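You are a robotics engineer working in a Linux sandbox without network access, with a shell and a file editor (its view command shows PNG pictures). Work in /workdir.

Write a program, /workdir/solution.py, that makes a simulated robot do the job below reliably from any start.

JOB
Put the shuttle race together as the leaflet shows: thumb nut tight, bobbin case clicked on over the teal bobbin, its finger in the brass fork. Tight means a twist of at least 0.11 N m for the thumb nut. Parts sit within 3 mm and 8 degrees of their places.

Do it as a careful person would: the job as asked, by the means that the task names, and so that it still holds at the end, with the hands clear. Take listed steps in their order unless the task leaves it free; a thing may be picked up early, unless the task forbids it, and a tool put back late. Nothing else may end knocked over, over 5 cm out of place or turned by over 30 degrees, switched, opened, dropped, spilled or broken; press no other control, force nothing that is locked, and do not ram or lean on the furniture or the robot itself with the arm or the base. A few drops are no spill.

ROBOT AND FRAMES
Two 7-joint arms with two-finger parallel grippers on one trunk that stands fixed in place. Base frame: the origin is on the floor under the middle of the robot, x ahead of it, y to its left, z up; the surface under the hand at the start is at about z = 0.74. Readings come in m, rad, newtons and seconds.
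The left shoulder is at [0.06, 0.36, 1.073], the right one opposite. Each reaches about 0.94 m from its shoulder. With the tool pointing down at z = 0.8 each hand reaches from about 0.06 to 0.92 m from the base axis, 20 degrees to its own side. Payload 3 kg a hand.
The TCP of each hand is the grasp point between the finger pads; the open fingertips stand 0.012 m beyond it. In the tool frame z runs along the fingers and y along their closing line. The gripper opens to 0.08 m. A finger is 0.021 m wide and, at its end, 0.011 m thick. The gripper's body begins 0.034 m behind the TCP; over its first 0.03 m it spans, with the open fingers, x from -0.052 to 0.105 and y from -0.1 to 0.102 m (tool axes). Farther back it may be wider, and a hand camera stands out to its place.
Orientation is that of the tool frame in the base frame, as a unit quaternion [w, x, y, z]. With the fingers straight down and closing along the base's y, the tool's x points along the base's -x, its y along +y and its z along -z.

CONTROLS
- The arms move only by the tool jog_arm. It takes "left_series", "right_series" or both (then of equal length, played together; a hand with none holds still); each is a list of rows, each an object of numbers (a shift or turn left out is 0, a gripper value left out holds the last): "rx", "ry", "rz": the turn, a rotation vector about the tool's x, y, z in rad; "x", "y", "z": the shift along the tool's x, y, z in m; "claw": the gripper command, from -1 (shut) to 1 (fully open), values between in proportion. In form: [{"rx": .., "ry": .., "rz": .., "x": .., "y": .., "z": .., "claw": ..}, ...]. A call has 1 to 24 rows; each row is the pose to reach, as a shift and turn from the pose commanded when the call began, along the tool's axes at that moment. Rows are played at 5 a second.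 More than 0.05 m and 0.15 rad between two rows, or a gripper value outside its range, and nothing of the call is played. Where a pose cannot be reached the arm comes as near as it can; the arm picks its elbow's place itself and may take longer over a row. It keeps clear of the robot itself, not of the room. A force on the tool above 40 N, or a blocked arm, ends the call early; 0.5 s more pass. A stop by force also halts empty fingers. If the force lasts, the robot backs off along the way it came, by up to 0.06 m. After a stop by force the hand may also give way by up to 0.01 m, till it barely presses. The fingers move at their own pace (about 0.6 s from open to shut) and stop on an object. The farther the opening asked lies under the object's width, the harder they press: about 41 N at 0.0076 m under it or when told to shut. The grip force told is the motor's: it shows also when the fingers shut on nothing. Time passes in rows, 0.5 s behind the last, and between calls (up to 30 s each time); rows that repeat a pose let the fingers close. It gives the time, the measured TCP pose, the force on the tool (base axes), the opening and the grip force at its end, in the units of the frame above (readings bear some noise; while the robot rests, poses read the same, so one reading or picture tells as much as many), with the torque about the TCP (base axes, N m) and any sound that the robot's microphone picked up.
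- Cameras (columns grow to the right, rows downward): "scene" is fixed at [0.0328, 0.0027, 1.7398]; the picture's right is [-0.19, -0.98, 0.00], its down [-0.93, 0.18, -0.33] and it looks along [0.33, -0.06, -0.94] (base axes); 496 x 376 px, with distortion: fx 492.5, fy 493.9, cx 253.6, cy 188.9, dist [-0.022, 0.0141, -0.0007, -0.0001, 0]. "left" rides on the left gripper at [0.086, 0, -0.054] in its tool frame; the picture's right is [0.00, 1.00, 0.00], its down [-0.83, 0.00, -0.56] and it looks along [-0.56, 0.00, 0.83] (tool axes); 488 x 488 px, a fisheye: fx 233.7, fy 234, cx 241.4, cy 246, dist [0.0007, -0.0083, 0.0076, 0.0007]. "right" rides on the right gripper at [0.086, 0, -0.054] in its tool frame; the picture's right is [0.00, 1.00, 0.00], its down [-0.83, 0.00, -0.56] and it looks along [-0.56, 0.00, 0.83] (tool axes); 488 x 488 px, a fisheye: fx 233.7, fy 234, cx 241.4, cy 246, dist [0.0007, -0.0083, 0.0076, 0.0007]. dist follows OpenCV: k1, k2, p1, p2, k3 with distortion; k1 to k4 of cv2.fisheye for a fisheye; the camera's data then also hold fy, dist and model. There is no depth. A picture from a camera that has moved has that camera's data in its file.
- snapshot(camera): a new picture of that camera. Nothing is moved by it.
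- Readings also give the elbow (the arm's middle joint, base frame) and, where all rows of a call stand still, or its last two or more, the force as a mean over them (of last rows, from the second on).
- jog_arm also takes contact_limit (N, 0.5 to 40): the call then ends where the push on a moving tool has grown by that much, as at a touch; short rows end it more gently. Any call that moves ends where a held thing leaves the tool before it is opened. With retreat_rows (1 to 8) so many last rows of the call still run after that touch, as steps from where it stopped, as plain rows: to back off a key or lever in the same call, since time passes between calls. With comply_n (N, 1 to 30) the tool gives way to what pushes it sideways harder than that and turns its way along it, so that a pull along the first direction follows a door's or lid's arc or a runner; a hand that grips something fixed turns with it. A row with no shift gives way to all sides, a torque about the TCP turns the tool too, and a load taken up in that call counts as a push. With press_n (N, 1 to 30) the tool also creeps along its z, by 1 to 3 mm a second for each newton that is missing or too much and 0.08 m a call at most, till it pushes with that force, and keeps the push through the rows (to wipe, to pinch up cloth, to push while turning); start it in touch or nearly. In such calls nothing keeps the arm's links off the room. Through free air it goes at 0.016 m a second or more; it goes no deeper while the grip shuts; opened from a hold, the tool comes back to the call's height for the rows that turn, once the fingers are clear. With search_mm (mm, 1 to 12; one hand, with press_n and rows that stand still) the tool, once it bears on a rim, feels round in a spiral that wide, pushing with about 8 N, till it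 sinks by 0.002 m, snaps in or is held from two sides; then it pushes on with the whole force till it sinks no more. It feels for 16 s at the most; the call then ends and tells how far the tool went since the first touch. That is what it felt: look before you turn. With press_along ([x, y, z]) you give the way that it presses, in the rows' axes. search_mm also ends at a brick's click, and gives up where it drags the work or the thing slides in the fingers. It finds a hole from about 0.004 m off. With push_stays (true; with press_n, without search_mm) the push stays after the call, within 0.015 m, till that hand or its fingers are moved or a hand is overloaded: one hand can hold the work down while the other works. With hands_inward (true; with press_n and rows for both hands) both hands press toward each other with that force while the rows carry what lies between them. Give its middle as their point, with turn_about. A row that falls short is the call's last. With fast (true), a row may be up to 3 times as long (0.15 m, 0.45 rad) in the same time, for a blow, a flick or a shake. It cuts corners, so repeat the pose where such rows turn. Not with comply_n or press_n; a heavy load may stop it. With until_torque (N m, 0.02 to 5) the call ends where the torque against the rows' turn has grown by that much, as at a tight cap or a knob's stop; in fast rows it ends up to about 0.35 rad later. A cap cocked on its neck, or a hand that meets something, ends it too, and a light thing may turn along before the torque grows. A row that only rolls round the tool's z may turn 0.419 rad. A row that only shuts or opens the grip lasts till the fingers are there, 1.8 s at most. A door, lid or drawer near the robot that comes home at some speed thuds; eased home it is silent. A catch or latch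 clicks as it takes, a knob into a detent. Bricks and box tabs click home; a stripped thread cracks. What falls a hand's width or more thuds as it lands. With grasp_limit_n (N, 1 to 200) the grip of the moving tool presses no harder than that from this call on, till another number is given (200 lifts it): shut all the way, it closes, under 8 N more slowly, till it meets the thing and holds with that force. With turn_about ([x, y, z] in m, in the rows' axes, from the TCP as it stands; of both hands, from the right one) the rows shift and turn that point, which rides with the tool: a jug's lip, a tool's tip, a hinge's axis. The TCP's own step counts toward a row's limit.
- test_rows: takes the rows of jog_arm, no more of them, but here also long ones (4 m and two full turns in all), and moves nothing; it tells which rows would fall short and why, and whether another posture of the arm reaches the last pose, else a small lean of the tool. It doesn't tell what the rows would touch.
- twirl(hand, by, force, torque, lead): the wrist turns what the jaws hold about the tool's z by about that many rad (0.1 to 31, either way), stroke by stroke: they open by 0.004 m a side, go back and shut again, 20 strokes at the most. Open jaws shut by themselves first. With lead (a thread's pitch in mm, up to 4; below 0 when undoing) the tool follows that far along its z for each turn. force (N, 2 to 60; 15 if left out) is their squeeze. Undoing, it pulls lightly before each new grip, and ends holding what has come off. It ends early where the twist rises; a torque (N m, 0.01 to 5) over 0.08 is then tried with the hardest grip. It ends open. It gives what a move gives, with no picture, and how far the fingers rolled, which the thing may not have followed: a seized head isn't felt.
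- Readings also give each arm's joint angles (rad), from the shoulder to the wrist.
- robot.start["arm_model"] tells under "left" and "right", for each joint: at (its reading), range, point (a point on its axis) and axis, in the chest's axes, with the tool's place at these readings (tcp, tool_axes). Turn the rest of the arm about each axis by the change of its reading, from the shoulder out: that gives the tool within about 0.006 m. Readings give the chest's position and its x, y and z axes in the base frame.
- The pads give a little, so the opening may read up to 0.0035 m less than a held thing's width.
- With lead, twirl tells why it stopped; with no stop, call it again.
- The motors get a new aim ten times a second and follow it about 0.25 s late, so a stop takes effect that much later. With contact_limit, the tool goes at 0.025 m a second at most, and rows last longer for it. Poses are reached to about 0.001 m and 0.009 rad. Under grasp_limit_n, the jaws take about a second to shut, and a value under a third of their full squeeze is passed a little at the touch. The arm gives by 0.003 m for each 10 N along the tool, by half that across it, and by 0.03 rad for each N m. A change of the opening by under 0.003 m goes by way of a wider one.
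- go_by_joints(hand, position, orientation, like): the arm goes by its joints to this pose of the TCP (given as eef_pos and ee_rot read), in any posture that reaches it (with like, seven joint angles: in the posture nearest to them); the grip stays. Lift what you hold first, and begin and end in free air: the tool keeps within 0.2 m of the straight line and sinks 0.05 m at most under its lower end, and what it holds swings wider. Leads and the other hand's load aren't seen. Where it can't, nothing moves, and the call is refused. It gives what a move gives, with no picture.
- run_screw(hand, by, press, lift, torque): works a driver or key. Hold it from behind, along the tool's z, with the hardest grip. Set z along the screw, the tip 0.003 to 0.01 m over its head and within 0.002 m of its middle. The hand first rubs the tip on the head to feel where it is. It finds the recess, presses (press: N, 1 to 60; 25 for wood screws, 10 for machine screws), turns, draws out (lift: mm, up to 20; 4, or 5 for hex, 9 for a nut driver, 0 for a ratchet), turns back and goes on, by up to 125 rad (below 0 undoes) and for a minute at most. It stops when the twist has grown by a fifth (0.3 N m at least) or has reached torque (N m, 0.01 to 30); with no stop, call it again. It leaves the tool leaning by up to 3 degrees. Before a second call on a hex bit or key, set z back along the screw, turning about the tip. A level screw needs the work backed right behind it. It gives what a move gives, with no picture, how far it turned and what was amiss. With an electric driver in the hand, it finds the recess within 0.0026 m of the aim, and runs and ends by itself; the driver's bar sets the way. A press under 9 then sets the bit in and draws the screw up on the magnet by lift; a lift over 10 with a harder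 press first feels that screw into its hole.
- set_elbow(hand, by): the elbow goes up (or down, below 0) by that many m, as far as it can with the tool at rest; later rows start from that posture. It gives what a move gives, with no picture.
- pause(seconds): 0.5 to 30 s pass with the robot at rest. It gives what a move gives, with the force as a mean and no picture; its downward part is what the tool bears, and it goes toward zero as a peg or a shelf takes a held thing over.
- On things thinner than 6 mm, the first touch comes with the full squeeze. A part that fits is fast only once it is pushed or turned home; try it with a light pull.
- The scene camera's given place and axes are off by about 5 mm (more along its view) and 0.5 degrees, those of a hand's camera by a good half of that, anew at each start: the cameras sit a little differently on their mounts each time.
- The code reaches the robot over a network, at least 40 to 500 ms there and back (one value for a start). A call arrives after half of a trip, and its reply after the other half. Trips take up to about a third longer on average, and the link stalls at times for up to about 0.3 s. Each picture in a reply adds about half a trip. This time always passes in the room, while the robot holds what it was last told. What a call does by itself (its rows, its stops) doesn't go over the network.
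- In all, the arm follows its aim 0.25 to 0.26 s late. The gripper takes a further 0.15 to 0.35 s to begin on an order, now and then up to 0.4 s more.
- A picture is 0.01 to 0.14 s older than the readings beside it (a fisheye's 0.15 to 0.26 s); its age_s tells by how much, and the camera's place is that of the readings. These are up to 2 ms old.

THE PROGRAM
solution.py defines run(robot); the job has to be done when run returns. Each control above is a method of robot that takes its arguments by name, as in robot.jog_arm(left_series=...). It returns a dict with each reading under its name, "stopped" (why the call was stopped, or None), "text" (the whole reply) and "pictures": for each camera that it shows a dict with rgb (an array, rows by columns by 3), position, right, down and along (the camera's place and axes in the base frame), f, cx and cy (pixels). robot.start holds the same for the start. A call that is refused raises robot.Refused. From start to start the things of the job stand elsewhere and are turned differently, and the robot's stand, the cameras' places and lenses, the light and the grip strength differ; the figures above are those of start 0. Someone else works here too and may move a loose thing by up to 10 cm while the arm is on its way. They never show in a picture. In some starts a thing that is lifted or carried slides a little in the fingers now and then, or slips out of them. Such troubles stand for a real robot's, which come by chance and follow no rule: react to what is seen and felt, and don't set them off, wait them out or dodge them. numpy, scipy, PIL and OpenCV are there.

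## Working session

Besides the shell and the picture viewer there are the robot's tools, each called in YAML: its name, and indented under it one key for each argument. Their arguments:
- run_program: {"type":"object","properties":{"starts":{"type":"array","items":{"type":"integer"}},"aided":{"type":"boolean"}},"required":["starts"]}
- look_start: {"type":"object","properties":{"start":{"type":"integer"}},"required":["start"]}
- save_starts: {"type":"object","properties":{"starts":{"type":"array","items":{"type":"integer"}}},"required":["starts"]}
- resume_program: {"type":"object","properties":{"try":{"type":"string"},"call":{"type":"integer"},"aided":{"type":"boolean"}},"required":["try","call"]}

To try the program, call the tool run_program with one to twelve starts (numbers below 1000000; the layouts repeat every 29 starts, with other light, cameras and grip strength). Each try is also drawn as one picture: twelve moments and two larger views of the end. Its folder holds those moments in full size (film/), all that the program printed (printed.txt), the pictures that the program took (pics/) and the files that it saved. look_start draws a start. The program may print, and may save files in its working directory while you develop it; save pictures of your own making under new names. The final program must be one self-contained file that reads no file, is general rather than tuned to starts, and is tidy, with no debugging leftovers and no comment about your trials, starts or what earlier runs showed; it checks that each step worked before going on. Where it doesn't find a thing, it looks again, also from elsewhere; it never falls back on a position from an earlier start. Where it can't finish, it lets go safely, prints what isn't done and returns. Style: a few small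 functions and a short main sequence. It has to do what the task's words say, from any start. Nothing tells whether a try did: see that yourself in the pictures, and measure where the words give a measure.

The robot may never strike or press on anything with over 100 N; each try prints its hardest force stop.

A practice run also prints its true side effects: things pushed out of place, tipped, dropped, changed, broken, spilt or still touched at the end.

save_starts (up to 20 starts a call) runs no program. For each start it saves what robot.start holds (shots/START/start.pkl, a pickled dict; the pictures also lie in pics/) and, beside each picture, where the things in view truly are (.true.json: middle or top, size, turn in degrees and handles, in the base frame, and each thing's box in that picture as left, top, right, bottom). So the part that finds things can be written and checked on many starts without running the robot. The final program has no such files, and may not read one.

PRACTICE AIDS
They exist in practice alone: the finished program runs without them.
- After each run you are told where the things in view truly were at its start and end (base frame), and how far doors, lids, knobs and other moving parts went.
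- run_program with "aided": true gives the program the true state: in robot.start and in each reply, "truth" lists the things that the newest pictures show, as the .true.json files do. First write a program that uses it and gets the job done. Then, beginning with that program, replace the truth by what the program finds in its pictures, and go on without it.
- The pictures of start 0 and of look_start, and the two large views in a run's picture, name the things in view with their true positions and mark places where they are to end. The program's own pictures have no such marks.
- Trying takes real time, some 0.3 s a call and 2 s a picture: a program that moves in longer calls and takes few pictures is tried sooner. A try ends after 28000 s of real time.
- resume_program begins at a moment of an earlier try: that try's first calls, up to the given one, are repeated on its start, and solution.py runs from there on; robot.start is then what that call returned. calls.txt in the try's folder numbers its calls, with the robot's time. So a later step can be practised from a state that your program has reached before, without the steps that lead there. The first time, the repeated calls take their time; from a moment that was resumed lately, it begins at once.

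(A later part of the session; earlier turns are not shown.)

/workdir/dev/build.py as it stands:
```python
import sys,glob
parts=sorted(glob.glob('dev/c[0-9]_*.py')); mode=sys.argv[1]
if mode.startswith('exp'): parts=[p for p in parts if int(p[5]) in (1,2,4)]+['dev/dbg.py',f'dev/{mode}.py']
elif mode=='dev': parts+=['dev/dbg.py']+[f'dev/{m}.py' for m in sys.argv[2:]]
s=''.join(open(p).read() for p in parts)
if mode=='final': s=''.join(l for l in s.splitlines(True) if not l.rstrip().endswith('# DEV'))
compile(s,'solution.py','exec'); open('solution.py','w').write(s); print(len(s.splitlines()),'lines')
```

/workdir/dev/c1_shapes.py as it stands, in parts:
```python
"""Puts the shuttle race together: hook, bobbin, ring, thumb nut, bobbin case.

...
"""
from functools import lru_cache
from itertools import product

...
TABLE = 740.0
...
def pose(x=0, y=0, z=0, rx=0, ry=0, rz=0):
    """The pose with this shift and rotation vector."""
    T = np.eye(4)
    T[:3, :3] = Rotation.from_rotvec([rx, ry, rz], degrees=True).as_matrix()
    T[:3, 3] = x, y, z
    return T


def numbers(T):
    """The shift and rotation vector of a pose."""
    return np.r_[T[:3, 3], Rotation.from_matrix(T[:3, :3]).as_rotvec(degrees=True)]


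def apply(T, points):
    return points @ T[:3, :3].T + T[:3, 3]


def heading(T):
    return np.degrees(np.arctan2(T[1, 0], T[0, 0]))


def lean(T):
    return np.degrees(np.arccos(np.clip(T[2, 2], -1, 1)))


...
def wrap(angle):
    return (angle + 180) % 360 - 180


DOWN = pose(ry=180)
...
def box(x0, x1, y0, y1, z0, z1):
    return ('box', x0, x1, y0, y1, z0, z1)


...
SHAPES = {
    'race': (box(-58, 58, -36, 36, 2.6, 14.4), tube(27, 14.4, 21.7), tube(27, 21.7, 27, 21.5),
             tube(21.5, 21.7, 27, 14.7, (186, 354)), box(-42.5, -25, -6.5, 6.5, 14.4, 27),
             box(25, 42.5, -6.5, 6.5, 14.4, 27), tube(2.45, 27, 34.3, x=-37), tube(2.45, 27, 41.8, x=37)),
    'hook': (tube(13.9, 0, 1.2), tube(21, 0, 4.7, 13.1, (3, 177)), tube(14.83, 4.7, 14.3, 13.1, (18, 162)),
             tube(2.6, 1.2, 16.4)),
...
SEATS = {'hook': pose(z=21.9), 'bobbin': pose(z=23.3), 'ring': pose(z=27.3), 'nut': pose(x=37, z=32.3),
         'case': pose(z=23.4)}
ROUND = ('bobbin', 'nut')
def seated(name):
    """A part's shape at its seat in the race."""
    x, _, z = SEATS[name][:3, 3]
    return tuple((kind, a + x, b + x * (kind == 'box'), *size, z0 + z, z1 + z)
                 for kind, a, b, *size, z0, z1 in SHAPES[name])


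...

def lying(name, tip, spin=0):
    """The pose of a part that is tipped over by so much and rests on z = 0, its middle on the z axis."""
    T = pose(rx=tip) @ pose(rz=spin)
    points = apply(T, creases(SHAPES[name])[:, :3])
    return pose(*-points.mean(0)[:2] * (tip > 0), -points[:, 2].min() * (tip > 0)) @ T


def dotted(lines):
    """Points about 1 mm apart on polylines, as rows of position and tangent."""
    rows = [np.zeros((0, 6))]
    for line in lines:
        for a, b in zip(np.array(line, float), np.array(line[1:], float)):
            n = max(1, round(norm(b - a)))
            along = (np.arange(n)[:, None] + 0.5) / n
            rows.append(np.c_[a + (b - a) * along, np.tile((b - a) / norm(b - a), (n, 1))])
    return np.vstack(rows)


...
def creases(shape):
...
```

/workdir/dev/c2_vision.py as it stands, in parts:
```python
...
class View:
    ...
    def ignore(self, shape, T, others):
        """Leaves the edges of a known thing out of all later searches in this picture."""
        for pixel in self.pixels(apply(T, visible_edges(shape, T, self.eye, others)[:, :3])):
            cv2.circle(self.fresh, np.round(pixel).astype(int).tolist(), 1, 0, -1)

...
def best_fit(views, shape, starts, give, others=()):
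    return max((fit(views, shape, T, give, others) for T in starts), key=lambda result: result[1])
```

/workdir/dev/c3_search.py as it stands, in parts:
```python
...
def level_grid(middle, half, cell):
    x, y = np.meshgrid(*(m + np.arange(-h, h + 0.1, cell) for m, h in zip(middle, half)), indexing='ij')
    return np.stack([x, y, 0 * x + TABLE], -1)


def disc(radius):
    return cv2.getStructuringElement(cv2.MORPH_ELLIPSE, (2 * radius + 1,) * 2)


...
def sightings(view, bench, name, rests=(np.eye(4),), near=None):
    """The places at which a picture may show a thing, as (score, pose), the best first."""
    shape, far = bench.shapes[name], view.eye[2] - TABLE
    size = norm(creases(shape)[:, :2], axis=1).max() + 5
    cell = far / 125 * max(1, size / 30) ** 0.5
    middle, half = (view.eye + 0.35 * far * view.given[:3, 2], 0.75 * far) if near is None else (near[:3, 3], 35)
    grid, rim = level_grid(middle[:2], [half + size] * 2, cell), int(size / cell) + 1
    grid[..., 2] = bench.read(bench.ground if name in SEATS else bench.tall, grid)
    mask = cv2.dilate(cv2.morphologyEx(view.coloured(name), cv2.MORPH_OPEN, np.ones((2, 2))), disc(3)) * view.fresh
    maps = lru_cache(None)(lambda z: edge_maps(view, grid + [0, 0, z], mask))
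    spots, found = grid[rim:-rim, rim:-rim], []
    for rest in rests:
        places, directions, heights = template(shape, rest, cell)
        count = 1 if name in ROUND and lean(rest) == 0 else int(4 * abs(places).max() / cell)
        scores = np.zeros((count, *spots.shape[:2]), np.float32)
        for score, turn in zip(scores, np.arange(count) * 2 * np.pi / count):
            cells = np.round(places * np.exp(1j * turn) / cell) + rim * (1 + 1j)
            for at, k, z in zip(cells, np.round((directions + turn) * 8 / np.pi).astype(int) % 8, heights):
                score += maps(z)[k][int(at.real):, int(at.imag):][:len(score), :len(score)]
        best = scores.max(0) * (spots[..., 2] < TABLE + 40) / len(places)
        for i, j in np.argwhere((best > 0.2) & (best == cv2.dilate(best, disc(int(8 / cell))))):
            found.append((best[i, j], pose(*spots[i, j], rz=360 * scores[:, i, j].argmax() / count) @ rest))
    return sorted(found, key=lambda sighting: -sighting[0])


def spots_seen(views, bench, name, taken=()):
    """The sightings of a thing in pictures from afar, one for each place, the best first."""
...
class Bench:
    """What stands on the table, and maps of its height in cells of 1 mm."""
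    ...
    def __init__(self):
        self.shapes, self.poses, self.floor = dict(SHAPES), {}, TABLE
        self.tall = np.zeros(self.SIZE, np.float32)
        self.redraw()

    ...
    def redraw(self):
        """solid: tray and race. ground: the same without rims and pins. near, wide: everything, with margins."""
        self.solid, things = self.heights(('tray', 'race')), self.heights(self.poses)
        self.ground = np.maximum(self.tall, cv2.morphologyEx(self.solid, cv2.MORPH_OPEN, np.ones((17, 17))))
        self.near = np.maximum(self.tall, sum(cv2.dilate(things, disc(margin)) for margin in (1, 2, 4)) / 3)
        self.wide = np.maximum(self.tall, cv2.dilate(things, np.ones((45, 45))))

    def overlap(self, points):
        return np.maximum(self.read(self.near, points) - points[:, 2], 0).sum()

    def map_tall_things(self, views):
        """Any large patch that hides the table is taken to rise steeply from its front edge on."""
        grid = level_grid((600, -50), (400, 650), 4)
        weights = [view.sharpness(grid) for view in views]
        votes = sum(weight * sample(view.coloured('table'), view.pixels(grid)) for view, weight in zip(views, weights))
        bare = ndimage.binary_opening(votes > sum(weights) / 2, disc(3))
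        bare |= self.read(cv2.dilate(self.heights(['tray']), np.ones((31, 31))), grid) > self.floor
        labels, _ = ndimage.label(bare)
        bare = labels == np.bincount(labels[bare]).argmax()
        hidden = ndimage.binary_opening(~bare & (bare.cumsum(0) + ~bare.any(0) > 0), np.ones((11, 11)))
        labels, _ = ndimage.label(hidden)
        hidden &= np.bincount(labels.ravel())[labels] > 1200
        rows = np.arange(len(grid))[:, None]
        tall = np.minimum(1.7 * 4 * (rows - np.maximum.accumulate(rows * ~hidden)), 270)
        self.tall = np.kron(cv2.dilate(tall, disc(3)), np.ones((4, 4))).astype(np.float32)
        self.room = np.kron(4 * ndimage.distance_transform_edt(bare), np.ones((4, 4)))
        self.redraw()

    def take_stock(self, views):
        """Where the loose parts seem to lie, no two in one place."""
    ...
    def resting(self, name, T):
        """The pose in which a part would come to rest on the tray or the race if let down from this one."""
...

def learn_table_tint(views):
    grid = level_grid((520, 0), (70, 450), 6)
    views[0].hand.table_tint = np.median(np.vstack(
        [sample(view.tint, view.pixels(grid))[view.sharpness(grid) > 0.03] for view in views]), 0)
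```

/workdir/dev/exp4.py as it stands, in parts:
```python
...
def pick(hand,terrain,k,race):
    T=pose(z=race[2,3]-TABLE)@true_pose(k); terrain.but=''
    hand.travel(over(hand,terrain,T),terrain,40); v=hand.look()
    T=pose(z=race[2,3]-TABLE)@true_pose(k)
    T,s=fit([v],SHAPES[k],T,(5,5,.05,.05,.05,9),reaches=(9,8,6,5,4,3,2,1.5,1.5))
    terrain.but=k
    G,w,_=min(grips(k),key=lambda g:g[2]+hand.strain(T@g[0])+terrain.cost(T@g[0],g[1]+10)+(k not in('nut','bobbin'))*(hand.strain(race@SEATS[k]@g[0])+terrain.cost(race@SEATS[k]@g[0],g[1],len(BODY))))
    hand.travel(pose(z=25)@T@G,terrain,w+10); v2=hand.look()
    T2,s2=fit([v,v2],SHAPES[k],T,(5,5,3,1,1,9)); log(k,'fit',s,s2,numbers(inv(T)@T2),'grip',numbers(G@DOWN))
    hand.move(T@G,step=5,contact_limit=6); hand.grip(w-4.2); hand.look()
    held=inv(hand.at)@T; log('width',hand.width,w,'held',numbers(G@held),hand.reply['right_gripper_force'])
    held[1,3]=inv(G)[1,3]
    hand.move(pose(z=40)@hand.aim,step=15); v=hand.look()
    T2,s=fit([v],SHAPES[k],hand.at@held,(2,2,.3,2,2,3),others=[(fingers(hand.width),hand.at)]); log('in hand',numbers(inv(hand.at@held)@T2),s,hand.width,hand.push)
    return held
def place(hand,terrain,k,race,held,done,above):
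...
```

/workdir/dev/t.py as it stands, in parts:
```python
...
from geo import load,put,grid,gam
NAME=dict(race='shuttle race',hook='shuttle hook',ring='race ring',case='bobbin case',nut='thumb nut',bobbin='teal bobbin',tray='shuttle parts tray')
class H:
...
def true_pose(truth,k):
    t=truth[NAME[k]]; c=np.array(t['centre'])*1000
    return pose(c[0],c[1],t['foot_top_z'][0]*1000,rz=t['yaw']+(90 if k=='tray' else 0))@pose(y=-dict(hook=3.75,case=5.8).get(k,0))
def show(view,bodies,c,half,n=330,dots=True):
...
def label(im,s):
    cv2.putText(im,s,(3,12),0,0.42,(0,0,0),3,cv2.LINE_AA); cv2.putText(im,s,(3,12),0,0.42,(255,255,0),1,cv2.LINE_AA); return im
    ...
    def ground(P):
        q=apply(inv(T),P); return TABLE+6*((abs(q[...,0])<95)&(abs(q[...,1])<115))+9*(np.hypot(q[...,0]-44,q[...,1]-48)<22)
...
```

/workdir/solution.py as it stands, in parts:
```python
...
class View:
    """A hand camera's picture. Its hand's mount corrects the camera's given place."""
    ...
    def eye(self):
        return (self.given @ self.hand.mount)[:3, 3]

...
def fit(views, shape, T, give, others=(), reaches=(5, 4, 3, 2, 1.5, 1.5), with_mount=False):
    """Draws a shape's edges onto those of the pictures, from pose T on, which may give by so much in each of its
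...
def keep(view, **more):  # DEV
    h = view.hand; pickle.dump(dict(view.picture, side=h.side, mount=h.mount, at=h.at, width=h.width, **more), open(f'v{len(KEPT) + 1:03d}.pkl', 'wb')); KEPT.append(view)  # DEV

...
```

View /workdir/view/a.png

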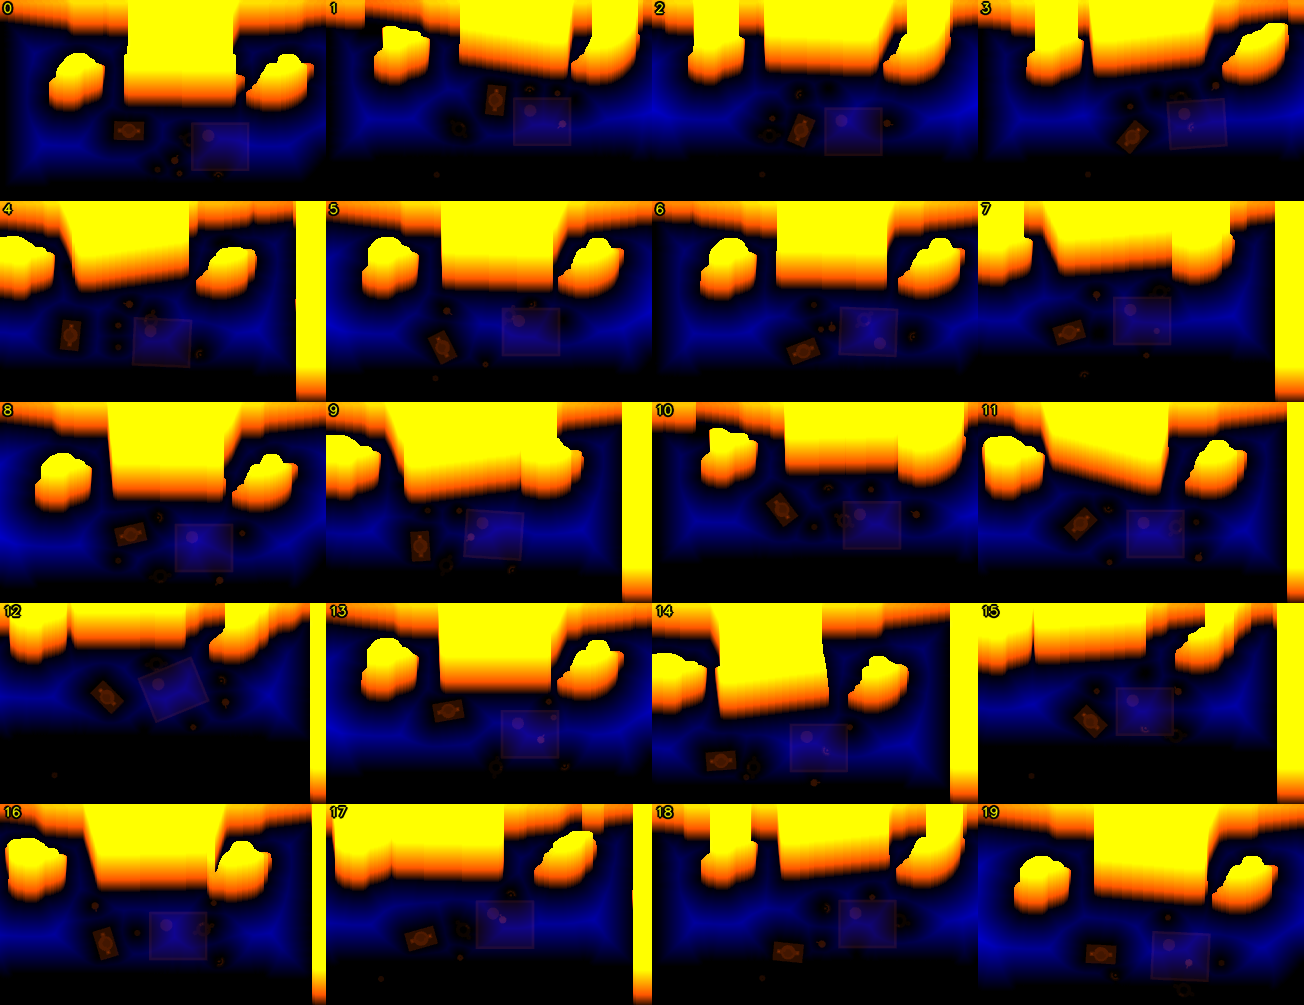

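```bash
cd /workdir && python3 - <<'E'
s=open('dev/c3_search.py').read()
s=s.replace("""    grid[..., 2] = bench.read(bench.ground if name in SEATS else bench.tall, grid)
""","""    grid[..., 2] = bench.floor + bench.ground[bench.cells(grid)] * (name in SEATS)
""")
s=s.replace("scores.max(0) * (spots[..., 2] < TABLE + 40) / len(places)","scores.max(0) * bench.open[bench.cells(spots)] / len(places)")
s=s.replace("""        self.tall = np.zeros(self.SIZE, np.float32)
""","""        self.tall, self.open = np.zeros(self.SIZE, np.float32), np.ones(self.SIZE, np.float32)
""")
s=s.replace("self.ground = np.maximum(self.tall, cv2.morphologyEx(self.solid, cv2.MORPH_OPEN, np.ones((17, 17))))","self.ground = cv2.morphologyEx(self.solid, cv2.MORPH_OPEN, np.ones((17, 17)))")
s=s.replace("""        self.tall = np.kron(cv2.dilate(tall, disc(3)), np.ones((4, 4))).astype(np.float32)
        self.room = np.kron(4 * ndimage.distance_transform_edt(bare), np.ones((4, 4)))
""","""        on_table = np.roll(bare.cumsum(0) > 0, -11, 0) & (tall < 60)
        self.tall, self.open, self.room = (np.kron(cells, np.ones((4, 4))).astype(np.float32) for cells in (
            cv2.dilate(tall, np.ones((7, 11))), on_table, 4 * ndimage.distance_transform_edt(bare)))
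""")
s=s.replace('''        """Any large patch that hides the table is taken to rise steeply from its front edge on."""''','''        """Any large patch that hides the table is taken to rise steeply from its front edge on.
        tall: that height. open: where a part may lie. room: how far the table is bare all round."""''')
open('dev/c3_search.py','w').write(s)
E
cat > dev/c4_hand.py <<'E'


# ---------------------------------------------------------------- hands

class Trouble(Exception):
    """A step did not work."""


TIP = 12                             # the fingertips stand this far beyond the TCP
CAMERA = np.array([86.0, 0, -54])    # in the tool frame
BODY = np.array([(x, y, z) for x, z in ((-52, -44), (-30, -34), (0, -34), (35, -34)) for y in np.linspace(-102, 102, 13)]
                + [(x, y, z) for x, z in ((60, -34), (85, -44), (106, -56)) for y in (-25, 0, 25)])


def hull(opening):
    """Points on the underside of the hand, in the tool frame."""
    tips = [(x, side * (opening / 2 + y), z) for x in (-10, -5, 0, 5, 10) for side in (-1, 1)
            for y, z in ((0, TIP), (4, TIP), (8, TIP), (12, TIP), (18, -6))]
    return np.vstack([BODY, tips])


def fingers(opening):
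    return tuple(box(-9, 9, y, y + 14.5, -34, TIP) for y in (opening / 2, -opening / 2 - 14.5))


class Hand:
    """An arm, the pose it was last told (aim), the pose it has (at), and the part it holds at pose hold."""

    def __init__(self, robot, side):
        self.robot, self.side = robot, side
        self.shoulder = np.array([60, 360 if side == 'left' else -360])
        self.mount, self.part, self.hold, self.heard = np.eye(4), None, None, ''
        self.read(robot.start)
        self.aim = self.at

    def read(self, reply):
        w, x, y, z = reply[self.side + '_ee_rot']
        self.at = pose(*1000 * np.array(reply[self.side + '_eef_pos']),
                       *Rotation.from_quat([x, y, z, w]).as_rotvec(degrees=True))
        self.width = 1000 * reply[self.side + '_gripper_width']
        self.stopped = reply.get('stopped')
        self.heard += str(reply.get('heard', ''))
        CLOCK[:] = reply.get('time_s', 0), reply  # DEV
        if reply.get('heard'): log('  heard', reply['heard'])  # DEV

    def rest(self):
        """Waits till the arm stands still."""
        for _ in range(5):
            before = self.at
            self.read(self.robot.pause(seconds=0.5))
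            if norm((self.at - before)[:3, 3]) < 0.3:
                break

    def look(self):
        self.rest()
        drift = numbers(inv(self.aim) @ self.at)
        self.aim = self.aim @ pose(*drift * (1 if norm(drift) > 1.3 else 0.3))
        view = View(self.robot.snapshot(camera=self.side)['pictures'][self.side], self)
        keep(view, aim=self.aim)  # DEV
        return view

    def bodies(self):
        """What the hand itself hides from its camera."""
        return [(fingers(self.width), self.at)] + ([(SHAPES[self.part], self.at @ self.hold)] if self.part else [])

    def jog(self, goals, opening=None, **options):
        """One call through these poses. Tells whether it got to the last."""
        rows = []
        for goal in goals:
            step = numbers(inv(self.aim) @ goal)
            rows.append(dict(zip(('x', 'y', 'z', 'rx', 'ry', 'rz'), [*step[:3] / 1000, *np.radians(step[3:])])))
            if opening is not None:
                rows[-1]['claw'] = min(opening, 80) / 40 - 1
        try:
            self.read(self.robot.jog_arm(**{self.side + '_series': rows}, **options))
        except self.robot.Refused as refusal:
            raise Trouble(refusal)
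        if not self.stopped and norm((goals[-1] - self.at)[:3, 3]) > 10:
            self.rest()
        arrived = not self.stopped and norm((goals[-1] - self.at)[:3, 3]) < 10
        if self.stopped and 'on the row' in self.stopped:
            way = (goals[-1] - self.aim)[:3, 3]
            self.aim = pose(*way * (way @ (self.at - goals[-1])[:3, 3]) / max(way @ way, 1e-6)) @ goals[-1]
        else:
            self.aim = goals[-1] if arrived else self.at
        if not arrived and 'on the row' not in str(self.stopped) and 'torque grew' not in str(self.stopped): log('  jog', str(self.stopped)[:110], numbers(inv(goals[-1]) @ self.at), options)  # DEV
        return arrived

    def follow(self, path, opening=None, **options):
        return all(self.jog(path[first:first + 24], opening, **options) for first in range(0, len(path), 24))

    def move(self, goal, opening=None, step=30, **options):
        """Straight to a pose nearby."""
        change = numbers(inv(self.aim) @ goal)
        count = int(max(norm(change[:3]) / step, norm(change[3:]) / 7)) + 1
        return self.follow([self.aim @ pose(*change * (i + 1) / count) for i in range(count)], opening, **options)

    def grip(self, opening, **options):
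        self.jog([self.aim] * 3, opening, **options)

    def roll(self, T):
        """How far the wrist is turned at this pose from the middle of its range."""
        x, y = T[:2, 3] - self.shoulder
        return wrap(np.degrees(np.arctan2(-T[0, 1], T[1, 1]) - np.arctan2(y, x)))

    def strain(self, T):
        """The cost of a pose near the ends of the arm's reach or of the wrist's range."""
        far, roll = norm(apply(T, np.array([0, 0, -250]))[:2] - self.shoulder), abs(self.roll(T))
        return (max(far - 740, 0) ** 2 / 200 + max(270 - far, 0) ** 2 / 200 + max(roll - 130, 0) ** 2 / 20 + roll / 200)

    def travel(self, goal, bench, opening=None):
        """Up, across above everything on the way, and down. The wrist turns the way that stays in its range."""
        start, shift = self.aim, (goal - self.aim)[:3, 3]
        bearings = [np.degrees(np.arctan2(*(T[:2, 3] - self.shoulder)[::-1])) for T in (start, goal)]
        turn = self.roll(goal) - self.roll(start) + bearings[1] - bearings[0]
        tilt = numbers(inv(pose(rz=turn) @ start) @ goal)[3:]
        path = []
        for part in np.linspace(0, 1, int(max(norm(shift[:2]) / 36, (abs(turn) + norm(tilt)) / 8)) + 2):
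            path.append(pose(rz=turn * part) @ start @ pose(0, 0, 0, *tilt * part))
            out = start[:2, 3] + shift[:2] * part - self.shoulder
            path[-1][:3, 3] = *self.shoulder + out * max(1, 280 / norm(out)), start[2, 3]
        body = np.vstack([hull(self.width), hull(opening or self.width)]
                         + ([apply(self.hold, creases(SHAPES[self.part])[::8, :3])] if self.part else []))
        points = np.vstack([apply(T, body) for T in path])
        rise = max(0, shift[2], (bench.read(bench.wide, points) - points[:, 2]).max() + 10)
        path = [pose(z=rise) @ T for T in path]
        up, down = ([T + (near - T) * part for part in np.linspace(0, 1, int(norm((near - T)[:3, 3]) / 35) + 2)[:-1]]
                    for T, near in ((start, path[0]), (goal, path[-1])))
        if not self.follow(up[1:] + path + down[::-1], opening):
            raise Trouble(self.stopped or 'the hand did not get where it was sent')
E
cat > dev/c5_look.py <<'E'


# ---------------------------------------------------------------- looking

FLAT = (4, 4, 0.05, 0.05, 0.05, 9)    # how far a thing that stands on level ground may be from where it seems to be
ASKEW = (4, 4, 5, 8, 8, 9)
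SURVEY = [(520, 340, 1080, 0), (520, 110, 1080, 0), (320, 110, 970, 10), (320, 340, 970, 10)]


def survey(left, right, bench):
    """Eight pictures of the whole table. The left hand is parked afterwards."""
    views = []
    poses = {hand: [pose(x, y * side, z, ry=tilt) @ DOWN @ pose(*-CAMERA) for x, y, z, tilt in SURVEY]
             for hand, side in ((left, 1), (right, -1))}
    right.travel(poses[right][0], bench, 80)
    for hand in left, right:
        for T in poses[hand]:
            hand.travel(T, bench, 80)
            views.append(hand.look())
        learn_table_tint(views[-4:])
        if hand is left:
            left.travel(pose(370, 540, 1100) @ DOWN, bench)
    return views


def look_at(hand, bench, spot, ahead=65, height=125, rolls=range(-150, 151, 10)):
    """A picture with the spot at this x of the tool and so far under the camera, or as near to that as there is room."""
    bearing = np.degrees(np.arctan2(*(spot[:2, 3] - hand.shoulder)[::-1]))

    def cost(T):
        turn = abs(hand.roll(T) - hand.roll(hand.aim))
        return hand.strain(T) + bench.overlap(apply(pose(z=-10) @ T, hull(80))) + turn / 100 + T[2, 3] / 10

    goal = min((pose(*spot[:2, 3], bench.floor + height + higher, rz=bearing + roll) @ DOWN @ pose(-ahead, 0, -CAMERA[2])
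                for roll in rolls for higher in (0, 25, 50, 90)), key=cost)
    hand.travel(goal, bench, None if hand.part else 80)
    return hand.look()


def follow_up(view, bench):
    """Corrects the poses of tray and race from a close picture. Tells whether the race was seen at its place."""
    seen = set()
    for name, reach in ('tray', 190), ('race', 130):
        if norm(bench.poses[name][:2, 3] - view.eye[:2]) < reach:
            T, support = fit([view], bench.shapes[name], bench.poses[name], FLAT, view.hand.bodies())
            log('   follow', name, support, numbers(inv(bench.poses[name]) @ T)[[0, 1, 5]], err(name, T))  # DEV
            if support > 0.25:
                bench.poses[name] = T
                seen.add(name)
    if 'race' in seen:
        view.ignore(bench.shapes['race'], bench.poses['race'], view.hand.bodies())
    bench.redraw()
    return 'race' in seen


def race_in(view, bench):
    """The race as a picture from above shows it, at whatever height it seems to be."""
    found = sightings(view, bench, 'race')
    if not found:
        return None, 0
    starts = [found[0][1] @ pose(z=z, rz=turn) for z in (-6, 0, 6) for turn in (0, 180)]
    return best_fit([view], bench.shapes['race'], starts, (4, 4, 4, 0.5, 0.5, 9))


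def calibrate(hand, bench, spot):
    """Finds the race, and how the camera sits on the hand, from pictures on three sides. Tells whether they agree."""
    hand.mount, views, seen = np.eye(4), [], []
    for roll in -110, 0, 110:
        views.append(look_at(hand, bench, spot, 75, 135, range(roll - 30, roll + 31, 10)))
        spot, support = race_in(views[-1], bench)
        log('race', support, err('race', spot))  # DEV
        if support < 0.3:
            return False
        seen.append(spot[:3, 3] - [0, 0, TABLE])
        bench.poses['race'] = spot
        bench.redraw()
    x, y, *shift = np.linalg.lstsq(np.vstack([np.c_[np.eye(3, 2), -view.given[:3, :3]] for view in views]),
                                   np.concatenate(seen), rcond=None)[0]
    hand.mount = pose(*shift)
    views.append(look_at(hand, bench, spot, 0, 135))
    race, _ = best_fit(views, SHAPES['race'], [pose(x, y, TABLE, rz=heading(spot) + turn) for turn in (0, 180)], FLAT)
    for _ in range(2):
        race, support = fit(views, SHAPES['race'], race, FLAT, reaches=(4, 3, 3, 2, 2, 1.5, 1.5), with_mount=True)
    log('mount', np.array(shift), numbers(hand.mount), support, err('race', race))  # DEV
    bench.poses['race'] = race
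    return support > 0.35 and norm(shift) < 15


def touch_race(hand, bench):
    """Feels the height of the race's rim with the shut fingers, and corrects the camera's height by it."""
    rim = bench.poses['race'] @ pose(0, -20, 27 + TIP, rz=heading(inv(bench.poses['race']) @ hand.aim @ DOWN)) @ DOWN
    hand.travel(pose(z=28) @ rim, bench, 0)
    view = hand.look()
    if not follow_up(view, bench) or not hand.move(pose(z=6) @ rim, step=5, contact_limit=3):
        return False
    touched = not hand.move(pose(z=-5) @ rim, step=1, contact_limit=3)
    hand.rest()
    higher = hand.at[2, 3] - rim[2, 3]
    hand.move(pose(z=28) @ rim)
    log('touch', touched, higher)  # DEV
    if touched:
        hand.mount = inv(view.given) @ pose(z=higher) @ view.given @ hand.mount
        bench.floor += higher
        for name in bench.poses:
            bench.poses[name] = pose(z=higher) @ bench.poses[name]
    return touched


def find_tray(views, bench):
    starts = [T @ pose(rz=turn) for _, T in spots_seen(views, bench, 'tray')[:4] for turn in (0, 180)]
    if not starts:
        raise Trouble('the tray is not to be seen')
    bench.poses['tray'], support = best_fit(views, SHAPES['tray'], starts, (9, 9, 0.05, 0.05, 0.05, 9))
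    log('tray', support, err('tray', bench.poses['tray']))  # DEV


def get_bearings(left, right, bench):
    """Maps the table, finds the race and the parts, and calibrates the right hand's camera."""
    for _ in range(3):
        views = survey(left, right, bench)
        find_tray(views, bench)
        bench.map_tall_things(views)
        for _, spot in spots_seen(views, bench, 'race')[:1] * 2:
            if calibrate(right, bench, bench.poses.get('race', spot)) and touch_race(right, bench):
                find_tray(views[4:], bench)
                bench.map_tall_things(views)
                bench.take_stock(views)
                log('stock', *[(k, err(k, bench.poses[k])[:2]) for k in SEATS if k in bench.poses])  # DEV
                return
        bench.poses.pop('race', None)
    raise Trouble('the race is not to be seen')
E
cat > dev/c6_steps.py <<'E'


# The ways in which a part can lie other than upright: how far it is tipped, and how it is turned about its axis.
TIPPED = {'bobbin': [(90, 0)], 'nut': [(93, 0), (180, 0)], 'ring': [], 'hook': [(187, 0), (110, 180)],
          'case': [(90, 0), (90, 115), (90, -115), (180, 0)]}


def poses_near(views, bench, name, T):
    """Fits a part to the pictures as it was sighted, upside down, and as it would rest there."""
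    shape, others = SHAPES[name], [(bench.shapes['race'], bench.poses['race'])]
    starts = [T] + [T @ pose(rz=180)] * (name == 'ring')
    if lean(T) < 30 and name != 'bobbin':
        starts += [start @ lying(name, 180, 180, centred=False) for start in starts]
    results = [fit(views, shape, start, FLAT, others) for start in starts if lean(start) < 30]
    for start in starts:
        rest = bench.resting(name, start)
        if lean(start) > 30 or norm(numbers(inv(start) @ rest)) > 2.5:
            results += [(found, support - 0.03) for found, support in (fit(views, shape, rest, ASKEW, others),)]
    return results


def inspect(hand, bench, name, spot):
    """The pose of a part near this spot, from a picture from above and one from aside; None if it is not there."""
    views = [look_at(hand, bench, spot)]
    follow_up(views[0], bench)
    if not sightings(views[0], bench, name, near=spot):
        return None
    views.append(look_at(hand, bench, spot, 10, 120))
    follow_up(views[1], bench)
    results = [(None, 0)]
    for rests in [np.eye(4)], [lying(name, *way) for way in TIPPED[name]]:
        for _, T in sightings(views[0], bench, name, rests, spot)[:1 + 2 * len(rests)]:
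            results += poses_near(views, bench, name, T)
        T, support = max(results, key=lambda result: result[1])
        log('inspect', name, [(round(s, 2), round(lean(R))) for R, s in sorted(results[1:], key=lambda r: -r[1])[:5]], err(name, T))  # DEV
        if support > 0.45:
            break
    if support < 0.35:
        return None
    if name in ROUND or lean(T) > 30:
        return T
    return best_fit(views, SHAPES[name], [T @ pose(rz=turn) for turn in (-7, 0, 7)], ASKEW if lean(T) > 1 else FLAT)[0]


def likely_spots(left, hand, bench, name):
    """Where to look for a part: where it was last seen, then round about there, then all over the table."""
    if name in bench.poses:
        last = bench.poses.pop(name)
        yield last
        view = look_at(hand, bench, last, 0, 260)
        follow_up(view, bench)
        yield from (T for _, T in spots_seen([view], bench, name)[:3])
    for _ in range(2):
        yield from (T for _, T in spots_seen(survey(left, hand, bench), bench, name)[:5])


def locate(left, hand, bench, name):
    for spot in likely_spots(left, hand, bench, name):
        T = inspect(hand, bench, name, spot)
        if T is not None:
            bench.poses[name] = T
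            log('located', name, err(name, T))  # DEV
            return T
    raise Trouble(f'the {name} is not to be seen')


def watch_race(hand, bench):
    """A picture from where the hand is, if the race is still under it. Else finds the race again and gives None."""
    view = hand.look()
    if follow_up(view, bench):
        return view
    for height in 220, 320:
        race, support = race_in(look_at(hand, bench, bench.poses['race'], 30, height), bench)
        if support > 0.2:
            race, support = race_in(look_at(hand, bench, race, 75, 140), bench)
            log('race anew', support, err('race', race))  # DEV
            if support > 0.3:
                bench.poses['race'] = pose(*race[:2, 3], bench.floor, rz=heading(race))
                bench.redraw()
                return None
    raise Trouble('the race is not to be seen')


# ---------------------------------------------------------------- picking and placing

def grips(name):
    """The grips on an upright part: TCP pose in the part's frame, width, cost, and whether it fits at the seat."""
    def grip(turn, x, y, tips, width, cost, fits=True):
        return [(pose(rz=turn) @ pose(x, y, tips + TIP, rz=flip) @ DOWN, width, cost, fits) for flip in (0, 180)]

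    if name == 'hook':
        ways = [grip(turn, x, 6.1, tips, 17.4, abs(turn) / 20 + abs(x) + tips - 6.5)
                for turn in range(-35, 36, 7) for x in (0, -4, 4) for tips in (6.5, 10)]
        ways += [grip(90 + turn, 4.5, 0, 6.5, 28.2, 6 + abs(turn) / 10) for turn in (-10, 0, 10)]
    elif name == 'ring':
        ways = [grip(90, x, 0, 5.2, 13.8, abs(x - 24.8)) for x in (24.8, 21)]
        ways += [grip(turn, 0, 0, 1.2, 53.8, 4 + abs(turn) / 20) for turn in range(-45, 46, 15)]
    elif name == 'case':
        ways = [grip(90 + turn, x, 0, tips, 24.6, abs(x) + tips - 8, abs(turn) == 40)
                for turn in range(-40, 41, 10) for x in (0, -4, 4) for tips in (8, 11.5)]
    else:
        width, depths = {'bobbin': (20.2, (3, 6.5)), 'nut': (19.4, (3.5, 6.5, 11.5))}[name]
        ways = [grip(turn, x, 0, tips, width, abs(x) + tips - depths[0])
                for turn in range(0, 180, 10) for x in (0, -4, 4, -7, 7) for tips in depths]
    return [way for pair in ways for way in pair]


def seat_cost(hand, bench, T):
    return hand.strain(T) + bench.overlap(apply(T, BODY))


def choose_grip(hand, bench, name, T):
    """The best grip, its width, and whether the part can go to its seat in it."""
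    ways, seat = grips(name), bench.poses['race'] @ SEATS[name]
    here = np.array([cost + hand.strain(T @ G) + bench.overlap(apply(T @ G, hull(width + 8))) for G, width, cost, _ in ways])
    there = np.array([0 if name in ROUND else seat_cost(hand, bench, seat @ G) if fits else np.inf for G, _, _, fits in ways])
    there -= there.min()
    best = (here + np.minimum(there, 20)).argmin()
    log('grip', name, numbers(ways[best][0] @ DOWN)[[0, 1, 2, 5]], ways[best][1], 'cost', here[best], there[best], 'roll', hand.roll(T @ ways[best][0]))  # DEV
    return *ways[best][:2], there[best] < 20


def pick(hand, bench, name, T, G, width):
    """Grips a part gently, so that it is not flung if it slips, and lifts it a little."""
    hand.travel(T @ G @ pose(z=-24), bench, width + 8)
    view = hand.look()
    follow_up(view, bench)
    seen, support = fit([view], SHAPES[name], T, (2, 2, 0.3, 0.5, 0.5, 3), hand.bodies())
    log('hover', name, support, numbers(inv(T) @ seen))  # DEV
    if support < 0.2:
        raise Trouble(f'the {name} is no longer there')
    hand.move(T @ G, step=2, contact_limit=4)
    short = -apply(inv(T @ G), hand.at[:3, 3])[2]
    if short > 3:
        bench.bump(apply(hand.at, hull(width + 8)[len(BODY):]))
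        raise Trouble(f'a finger met something beside the {name}')
    hand.grip(width - 4.2)
    hand.rest()
    hand.part, hand.hold, hand.span = name, inv(hand.at) @ T, width
    hand.hold[1, 3] = inv(G)[1, 3]
    del bench.poses[name]
    bench.redraw()
    log('gripped', name, 'short', short, 'width', hand.width, width, CLOCK[1]['right_gripper_force'])  # DEV
    if abs(hand.width - width + 0.7) > 1.6 or not hand.move(pose(z=10) @ hand.aim, step=3, contact_limit=5):
        release(hand, bench)
        raise Trouble(f'the {name} did not come up')


def holding(hand):
    return hand.part and hand.width > hand.span - 2.6


def release(hand, bench):
    """Opens the fingers, draws them back, and notes where the part should now be."""
    name, T = hand.part, hand.at @ hand.hold
    hand.grip(hand.span + 6)
    hand.part, bench.poses[name] = None, T
    hand.move(hand.aim @ pose(z=-26), step=9)
    bench.redraw()


def free_spot(hand, bench):
    """A bare place on the table near the hand, well away from everything."""
    grid = level_grid((520, -50), (220, 350), 10).reshape(-1, 3)
    cells = bench.cells(grid)
    room = np.minimum(bench.room, ndimage.distance_transform_edt(bench.wide == 0) + 20)[cells]
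    clear = ndimage.distance_transform_edt(bench.tall == 0)[cells]
    far = norm(grid[:, :2] - hand.shoulder, axis=1)
    cost = (norm(grid - hand.at[:3, 3], axis=1) / 10 + 2 * np.maximum(75 - room, 0) + np.maximum(120 - clear, 0)
            + np.maximum(abs(far - 490) - 170, 0))
    return pose(*grid[cost.argmin(), :2], bench.floor)


def set_down(hand, bench, goal=None):
    """Lowers the held part onto a free spot, the tool turned as in the goal (else so that the part is level)."""
    spot, tool = free_spot(hand, bench), inv(hand.hold) if goal is None else goal
    points = apply(tool @ hand.hold, creases(SHAPES[hand.part])[:, :3])
    tool = pose(*-points.mean(0)[:2], -points[:, 2].min()) @ tool
    goal = min((spot @ pose(rz=turn) @ tool for turn in range(0, 360, 10)),
               key=lambda T: seat_cost(hand, bench, T) + abs(hand.roll(T)) / 30)
    hand.travel(pose(z=14) @ goal, bench)
    hand.move(pose(z=-1) @ goal, step=1.5, contact_limit=3)
    release(hand, bench)


def measure_hold(view, hand):
    """Corrects the held part's pose in the hand, where it may have slid down or swung."""
    T = hand.at @ hand.hold
    swings = (0, -10, 10) if hand.part == 'ring' else (0,)
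    starts = [hand.at @ pose(z=slid, ry=swing) @ hand.hold for slid in (0, 3.5) for swing in swings]
    seen, support = best_fit([view], SHAPES[hand.part], starts, (0.8, 0.8, 3, 3, 3, 3), hand.bodies()[:1])
    log('in hand', hand.part, support, numbers(inv(T) @ seen), hand.width, err(hand.part, seen))  # DEV
    if not holding(hand):
        raise Trouble(f'the {hand.part} slipped out')
    if support > 0.25:
        hand.hold = inv(hand.at) @ seen


# Heights in the race: where a part begins to meet it, where the part comes to bear, where the fingertips do.
DEPTHS = {'hook': (28, 21.9, 27), 'bobbin': (39, 23.3, 36.3), 'ring': (42, 27.3, 27), 'nut': (42, 38, 32),
          'case': (39, 23.4, 39.8)}
NUDGES = [(0, 0), (0, 0)] + [(0.9 * np.cos(a), 0.9 * np.sin(a)) for a in np.radians([0, 120, 240, 60, 180, 300])]


def insert(hand, bench):
    """Lowers the held part into the race till it or the fingers bear there. Where it meets an edge it tries again."""
    name = hand.part
    meets, bears, fingertips = DEPTHS[name]
    turns = [pose(rz=turn) for turn in range(0, 360, 10 if name in ROUND else 360)]

    def tool(height, x=0, y=0):
        return bench.poses['race'] @ pose(x, y, height - SEATS[name][2, 3]) @ SEATS[name] @ turn @ inv(hand.hold)

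    for nudge in NUDGES:
        turn = min(turns, key=lambda turn: seat_cost(hand, bench, bench.poses['race'] @ SEATS[name] @ turn @ inv(hand.hold))
                   + abs(heading(inv(hand.aim @ hand.hold) @ bench.poses['race'] @ turn)) / 100)
        hand.travel(tool(max(meets + 10, 50)), bench)
        view = watch_race(hand, bench)
        if view is None:
            continue
        measure_hold(view, hand)
        hand.move(tool(meets + 3, *nudge), step=5, contact_limit=3)
        hand.move(tool(bears - 2, *nudge), step=1, contact_limit=3)
        hand.rest()
        at = inv(bench.poses['race']) @ hand.at
        above = min((at @ hand.hold)[2, 3] - bears, at[2, 3] - TIP - fingertips)
        log('insert', name, np.array(nudge), 'above', above, 'base', numbers(at @ hand.hold), 'tips', at[2, 3] - TIP, tell(name))  # DEV
        if not holding(hand):
            raise Trouble(f'the {name} slipped out')
        if above < 1.3:
            return release(hand, bench)
    raise Trouble(f'the {name} does not go in')


def check_seat(hand, bench, name):
    """Looks whether a part sits at its seat."""
    view = watch_race(hand, bench) or look_at(hand, bench, bench.poses['race'], 0, 130)
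    seat, others = bench.poses['race'] @ SEATS[name], [(bench.shapes['race'], bench.poses['race'])] + hand.bodies()
    T, support = best_fit([view], SHAPES[name], [pose(z=z) @ seat for z in (0, 3, 7)], (0.6, 0.6, 2, 3, 3, 6), others)
    off = numbers(inv(seat) @ T)
    log('check', name, support, off, tell(name))  # DEV
    if support < 0.25 or abs(off[2]) > 2.3 or lean(T) > 5 or (name not in ROUND and abs(off[5]) > 6):
        raise Trouble(f'the {name} does not sit right')


# ---------------------------------------------------------------- fastening

def tighten(hand, bench):
    """Turns the nut on in strokes till it stops three strokes in a row with more than the twist asked for."""
    nut = bench.poses['race'] @ SEATS['nut']
    bearing = np.degrees(np.arctan2(*(nut[:2, 3] - hand.shoulder)[::-1]))

    def tool(roll, turned):
        return pose(*nut[:2, 3], nut[2, 3] + max(12.5 - 0.8 * turned / 360, 7) + TIP, rz=bearing + roll) @ DOWN

    rolls = np.arange(130, -131, -10)
    costs = np.array([bench.overlap(apply(tool(roll, 1800), BODY)) for roll in rolls])
    labels, _ = ndimage.label(costs <= np.sort(costs)[5])
    rolls = rolls[labels == np.bincount(labels[labels > 0]).argmax()][:25]
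    hand.travel(pose(z=15) @ tool(rolls[0], 0), bench, 27)
    turned, stops = 0, 0
    while turned < 3600:
        hand.move(tool(rolls[0], turned), step=5, contact_limit=8)
        hand.grip(0, grasp_limit_n=23)
        hand.jog([tool(roll, turned + rolls[0] - roll) for roll in rolls[2::2]], until_torque=0.14)
        stroke, stopped = rolls[0] - hand.roll(hand.at), 'torque' in (hand.stopped or '')
        log('stroke', stroke, stopped, hand.width, CLOCK[1]['right_gripper_force'], CLOCK[1]['right_torque'], numbers(inv(nut) @ hand.at)[:3])  # DEV
        turned, stops = turned + max(stroke, 20), (stops + 1) * stopped
        hand.grip(27, grasp_limit_n=200)
        if stops == 3:
            hand.move(pose(z=26) @ hand.aim)
            return
        hand.follow([tool(roll, turned) for roll in np.arange(hand.roll(hand.aim), rolls[0], 20)[1:]])
    raise Trouble('the nut does not get tight')


def click_on(hand, bench):
    """Presses the case down with the shut fingers till it snaps on."""
    check_seat(hand, bench, 'case')
    top = bench.poses['race'] @ SEATS['case'] @ pose(z=18.4 + TIP, rz=heading(inv(bench.poses['race']) @ hand.aim @ DOWN)) @ DOWN
    hand.move(pose(z=14) @ top, 0)
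    hand.grip(0)
    hand.move(pose(z=5) @ top, step=3, contact_limit=4)
    for force in 8, 18:
        hand.move(pose(z=-7) @ top, step=0.7, contact_limit=force)
        log('press', force, hand.at[2, 3] - top[2, 3], hand.heard, tell('case'))  # DEV
        if 'snap' in hand.heard:
            break
    hand.move(pose(z=26) @ top)
    if 'snap' not in hand.heard:
        raise Trouble('the case does not click on')


# ---------------------------------------------------------------- the job

def let_go(hand, bench):
    """After trouble: puts down what the hand still holds, and gets the fingers clear."""
    if holding(hand):
        set_down(hand, bench)
    elif hand.part:
        release(hand, bench)
    else:
        hand.move(hand.aim @ pose(z=-24))


def fit_part(left, hand, bench, name):
    """Finds a part, brings it to its seat and makes it fast. After any trouble it begins again with a fresh look."""
    for _ in range(8):
        T = locate(left, hand, bench, name)
        try:
            if lean(T) > 30:
                turn_up(hand, bench, name, T)
                continue
            G, width, fits = choose_grip(hand, bench, name, T)
            pick(hand, bench, name, T, G, width)
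            if not fits:
                set_down(hand, bench)
                continue
            hand.heard = ''
            insert(hand, bench)
            if name == 'nut':
                tighten(hand, bench)
            elif name == 'case':
                click_on(hand, bench)
            else:
                check_seat(hand, bench, name)
            del bench.poses[name]
            bench.shapes['race'] += seated(name)
            bench.redraw()
            return
        except Trouble as trouble:
            print(f'Trying again: {trouble}.')
            let_go(hand, bench)
    raise Trouble(f'the {name} would not go on')


def run(robot):
    robot = Spy(robot)  # DEV
    left, right, bench = Hand(robot, 'left'), Hand(robot, 'right'), Bench()
    to_do = list(SEATS)
    try:
        get_bearings(left, right, bench)
        while to_do:
            fit_part(left, right, bench, to_do[0])
            to_do.pop(0)
        print('The shuttle race is together.')
    except Trouble as trouble:
        print(f'Gave up: {trouble}. Not fitted: {", ".join(to_do)}.')
    with suppress(Trouble):
        let_go(right, bench)
        right.travel(pose(z=120) @ right.aim, bench)
    report()  # DEV
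E
cat > dev/dbg.py <<'E'
import pickle, os, time  # DEV
np.set_printoptions(precision=2, suppress=True, linewidth=200, legacy='1.25')  # DEV
KEPT = []; CLOCK = [0, None]; TRUTH = {}; CALLS = [0]; LINES = []  # DEV
NAME = dict(race='shuttle race', hook='shuttle hook', ring='race ring', case='bobbin case', nut='thumb nut', bobbin='teal bobbin', tray='shuttle parts tray')  # DEV
def log(*a): LINES.append(' '.join(map(str, [f'[{len(KEPT)} c{CALLS[0]} {CLOCK[0]:.0f}s]', *[round(float(v), 2) if isinstance(v, (float, np.floating)) else v for v in a]])))  # DEV
def report(): open('log.txt', 'w').write('\n'.join(LINES) + '\n')  # DEV
_print = print  # DEV
def print(*a): log('PRINT', *a); report(); _print(*a)  # DEV
def keep(view, **more):  # DEV
    h = view.hand; b = BENCH[0] if BENCH else None  # DEV
    pickle.dump(dict(view.picture, side=h.side, mount=h.mount, at=h.at, width=h.width, part=h.part, hold=h.hold, tint=getattr(h, 'table_tint', None), truth=dict(TRUTH), call=CALLS[0], poses=dict(b.poses), shapes=dict(b.shapes), floor=b.floor, **more), open(f'v{len(KEPT) + 1:03d}.pkl', 'wb')); KEPT.append(1); report()  # DEV
BENCH = []; _init = Bench.__init__  # DEV
def _spy_init(self): _init(self); BENCH[:] = [self]  # DEV
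Bench.__init__ = _spy_init  # DEV
def true_pose(k):  # DEV
    t = TRUTH[NAME[k]]; c = np.array(t['centre']) * 1000  # DEV
    return pose(c[0], c[1], t['foot_top_z'][0] * 1000, rz=t['yaw'] + (90 if k == 'tray' else 0)) @ pose(y=-dict(hook=3.75, case=5.8).get(k, 0))  # DEV
def err(k, T):  # DEV
    if T is None or NAME[k] not in TRUTH: return np.zeros(0) if T is None else np.r_[T[:3, 3], heading(T), lean(T)].round(1)  # DEV
    R = true_pose(k); return np.r_[(T - R)[:3, 3], wrap(heading(T) - heading(R)) * (k not in ROUND), lean(T), TRUTH[NAME[k]]['tilt']].round(1)  # DEV
def tell(k): return ('true', numbers(inv(true_pose('race')) @ true_pose(k))[[0, 1, 2, 5]].round(1), TRUTH[NAME[k]]['tilt']) if NAME[k] in TRUTH else ''  # DEV
class Spy:  # DEV
    def __init__(s, robot): s.r = robot; s.start = robot.start; s.Refused = robot.Refused; TRUTH.update({t['name']: t for t in robot.start.get('truth') or []})  # DEV
    def __getattr__(s, n):  # DEV
        def f(**k):  # DEV
            r = getattr(s.r, n)(**k); CALLS[0] += 1; TRUTH.update({t['name']: t for t in r.get('truth') or []}); return r  # DEV
        return f  # DEV
E
python3 - <<'E'
s=open('/workdir/dev/c1_shapes.py').read()
s=s.replace("from functools import lru_cache\n","from contextlib import suppress\nfrom functools import lru_cache\n")
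a=s.index('def lying'); b=s.index('def dotted')
s=s[:a]+'''def lying(name, tip, spin=0, centred=True):
    """The pose of a part that is turned about its axis, tipped over by so much, and rests on z = 0."""
    T = pose(rx=tip) @ pose(rz=spin)
    points = apply(T, creases(SHAPES[name])[:, :3])
    return pose(*-points.mean(0)[:2] * centred, -points[:, 2].min()) @ T


'''+s[b:]
open('/workdir/dev/c1_shapes.py','w').write(s)
s=open('/workdir/dev/c3_search.py').read()
s=s.replace("self.shapes, self.poses, self.floor = dict(SHAPES), {}, TABLE","self.shapes, self.poses, self.floor, self.bumps = dict(SHAPES), {}, TABLE, np.zeros((0, 3))")
s=s.replace('''        self.near = np''','''        np.maximum.at(things, self.cells(self.bumps), self.bumps[:, 2] - self.floor)
        self.near = np''')
s=s.replace('''    def overlap(''','''    def bump(self, points):
        """Notes that something unknown stopped these points of the hand."""
        self.bumps = np.vstack([self.bumps, points[points[:, 2] < points[:, 2].min() + 5]])
        self.redraw()

    def overlap(''')
open('/workdir/dev/c3_search.py','w').write(s)
s=open('/workdir/dev/c6_steps.py').read()
s=s.replace('''def measure_hold''','''def turn_up(hand, bench, name, T):
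    raise Trouble('not upright')


def measure_hold''')
s=s.replace('''    ways, seat = grips(name), bench.poses['race'] @ SEATS[name]
''','''    ways, seat = grips(name), bench.poses['race'] @ SEATS[name]
''')
s=s.replace('''            bench.poses[name] = T
            log('located\'''','''            bench.redraw()
            bench.poses[name] = T
            log('located\'''')
open('/workdir/dev/c6_steps.py','w').write(s)
E
python3 dev/build.py dev; python3 -m pyflakes solution.py 2>&1 | head
```

```text
1101 lines
python3.13: No module named pyflakes
```

run_program:
  starts: [60]
  aided: true

```text
start 60: the program ran to its end; ended at 871 s after 430 calls; force stops 0; side effects: none; picture: runs/028_start60/film.png
truly, at the start (base frame, m): shuttle race middle [0.481, 0.012, 0.761], turned 160.0 degrees; shuttle hook middle [0.629, 0.013, 0.749], turned -20.0 degrees; teal bobbin middle [0.65, -0.106, 0.746], turned 116.0 degrees; race ring middle [0.468, 0.131, 0.746], turned -88.0 degrees; thumb nut middle [0.534, 0.12, 0.748], turned 28.0 degrees; bobbin case middle [0.516, -0.344, 0.749], turned 176.0 degrees; shuttle parts tray middle [0.48, -0.204, 0.747], turned -89.0 degrees; yellow t-shirt middle [0.756, 0.35, 0.777]; leaflet middle [0.806, -0.072, 0.873], turned -92.0 degrees; green long-sleeved top middle [0.753, -0.453, 0.769]
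truly, at the end (base frame, m): shuttle race middle [0.48, 0.012, 0.761], turned 161.0 degrees; shuttle hook middle [0.479, 0.009, 0.771], turned 159.0 degrees; teal bobbin middle [0.48, 0.013, 0.77], turned 117.0 degrees; race ring middle [0.48, 0.013, 0.774], turned 161.0 degrees; thumb nut middle [0.445, 0.024, 0.781], turned -90.0 degrees; bobbin case middle [0.478, 0.007, 0.773], turned 161.0 degrees; shuttle parts tray middle [0.48, -0.204, 0.747], turned -89.0 degrees; leaflet middle [0.806, -0.072, 0.873], turned -92.0 degrees
Trying again: the nut does not go in.
The shuttle race is together.
```

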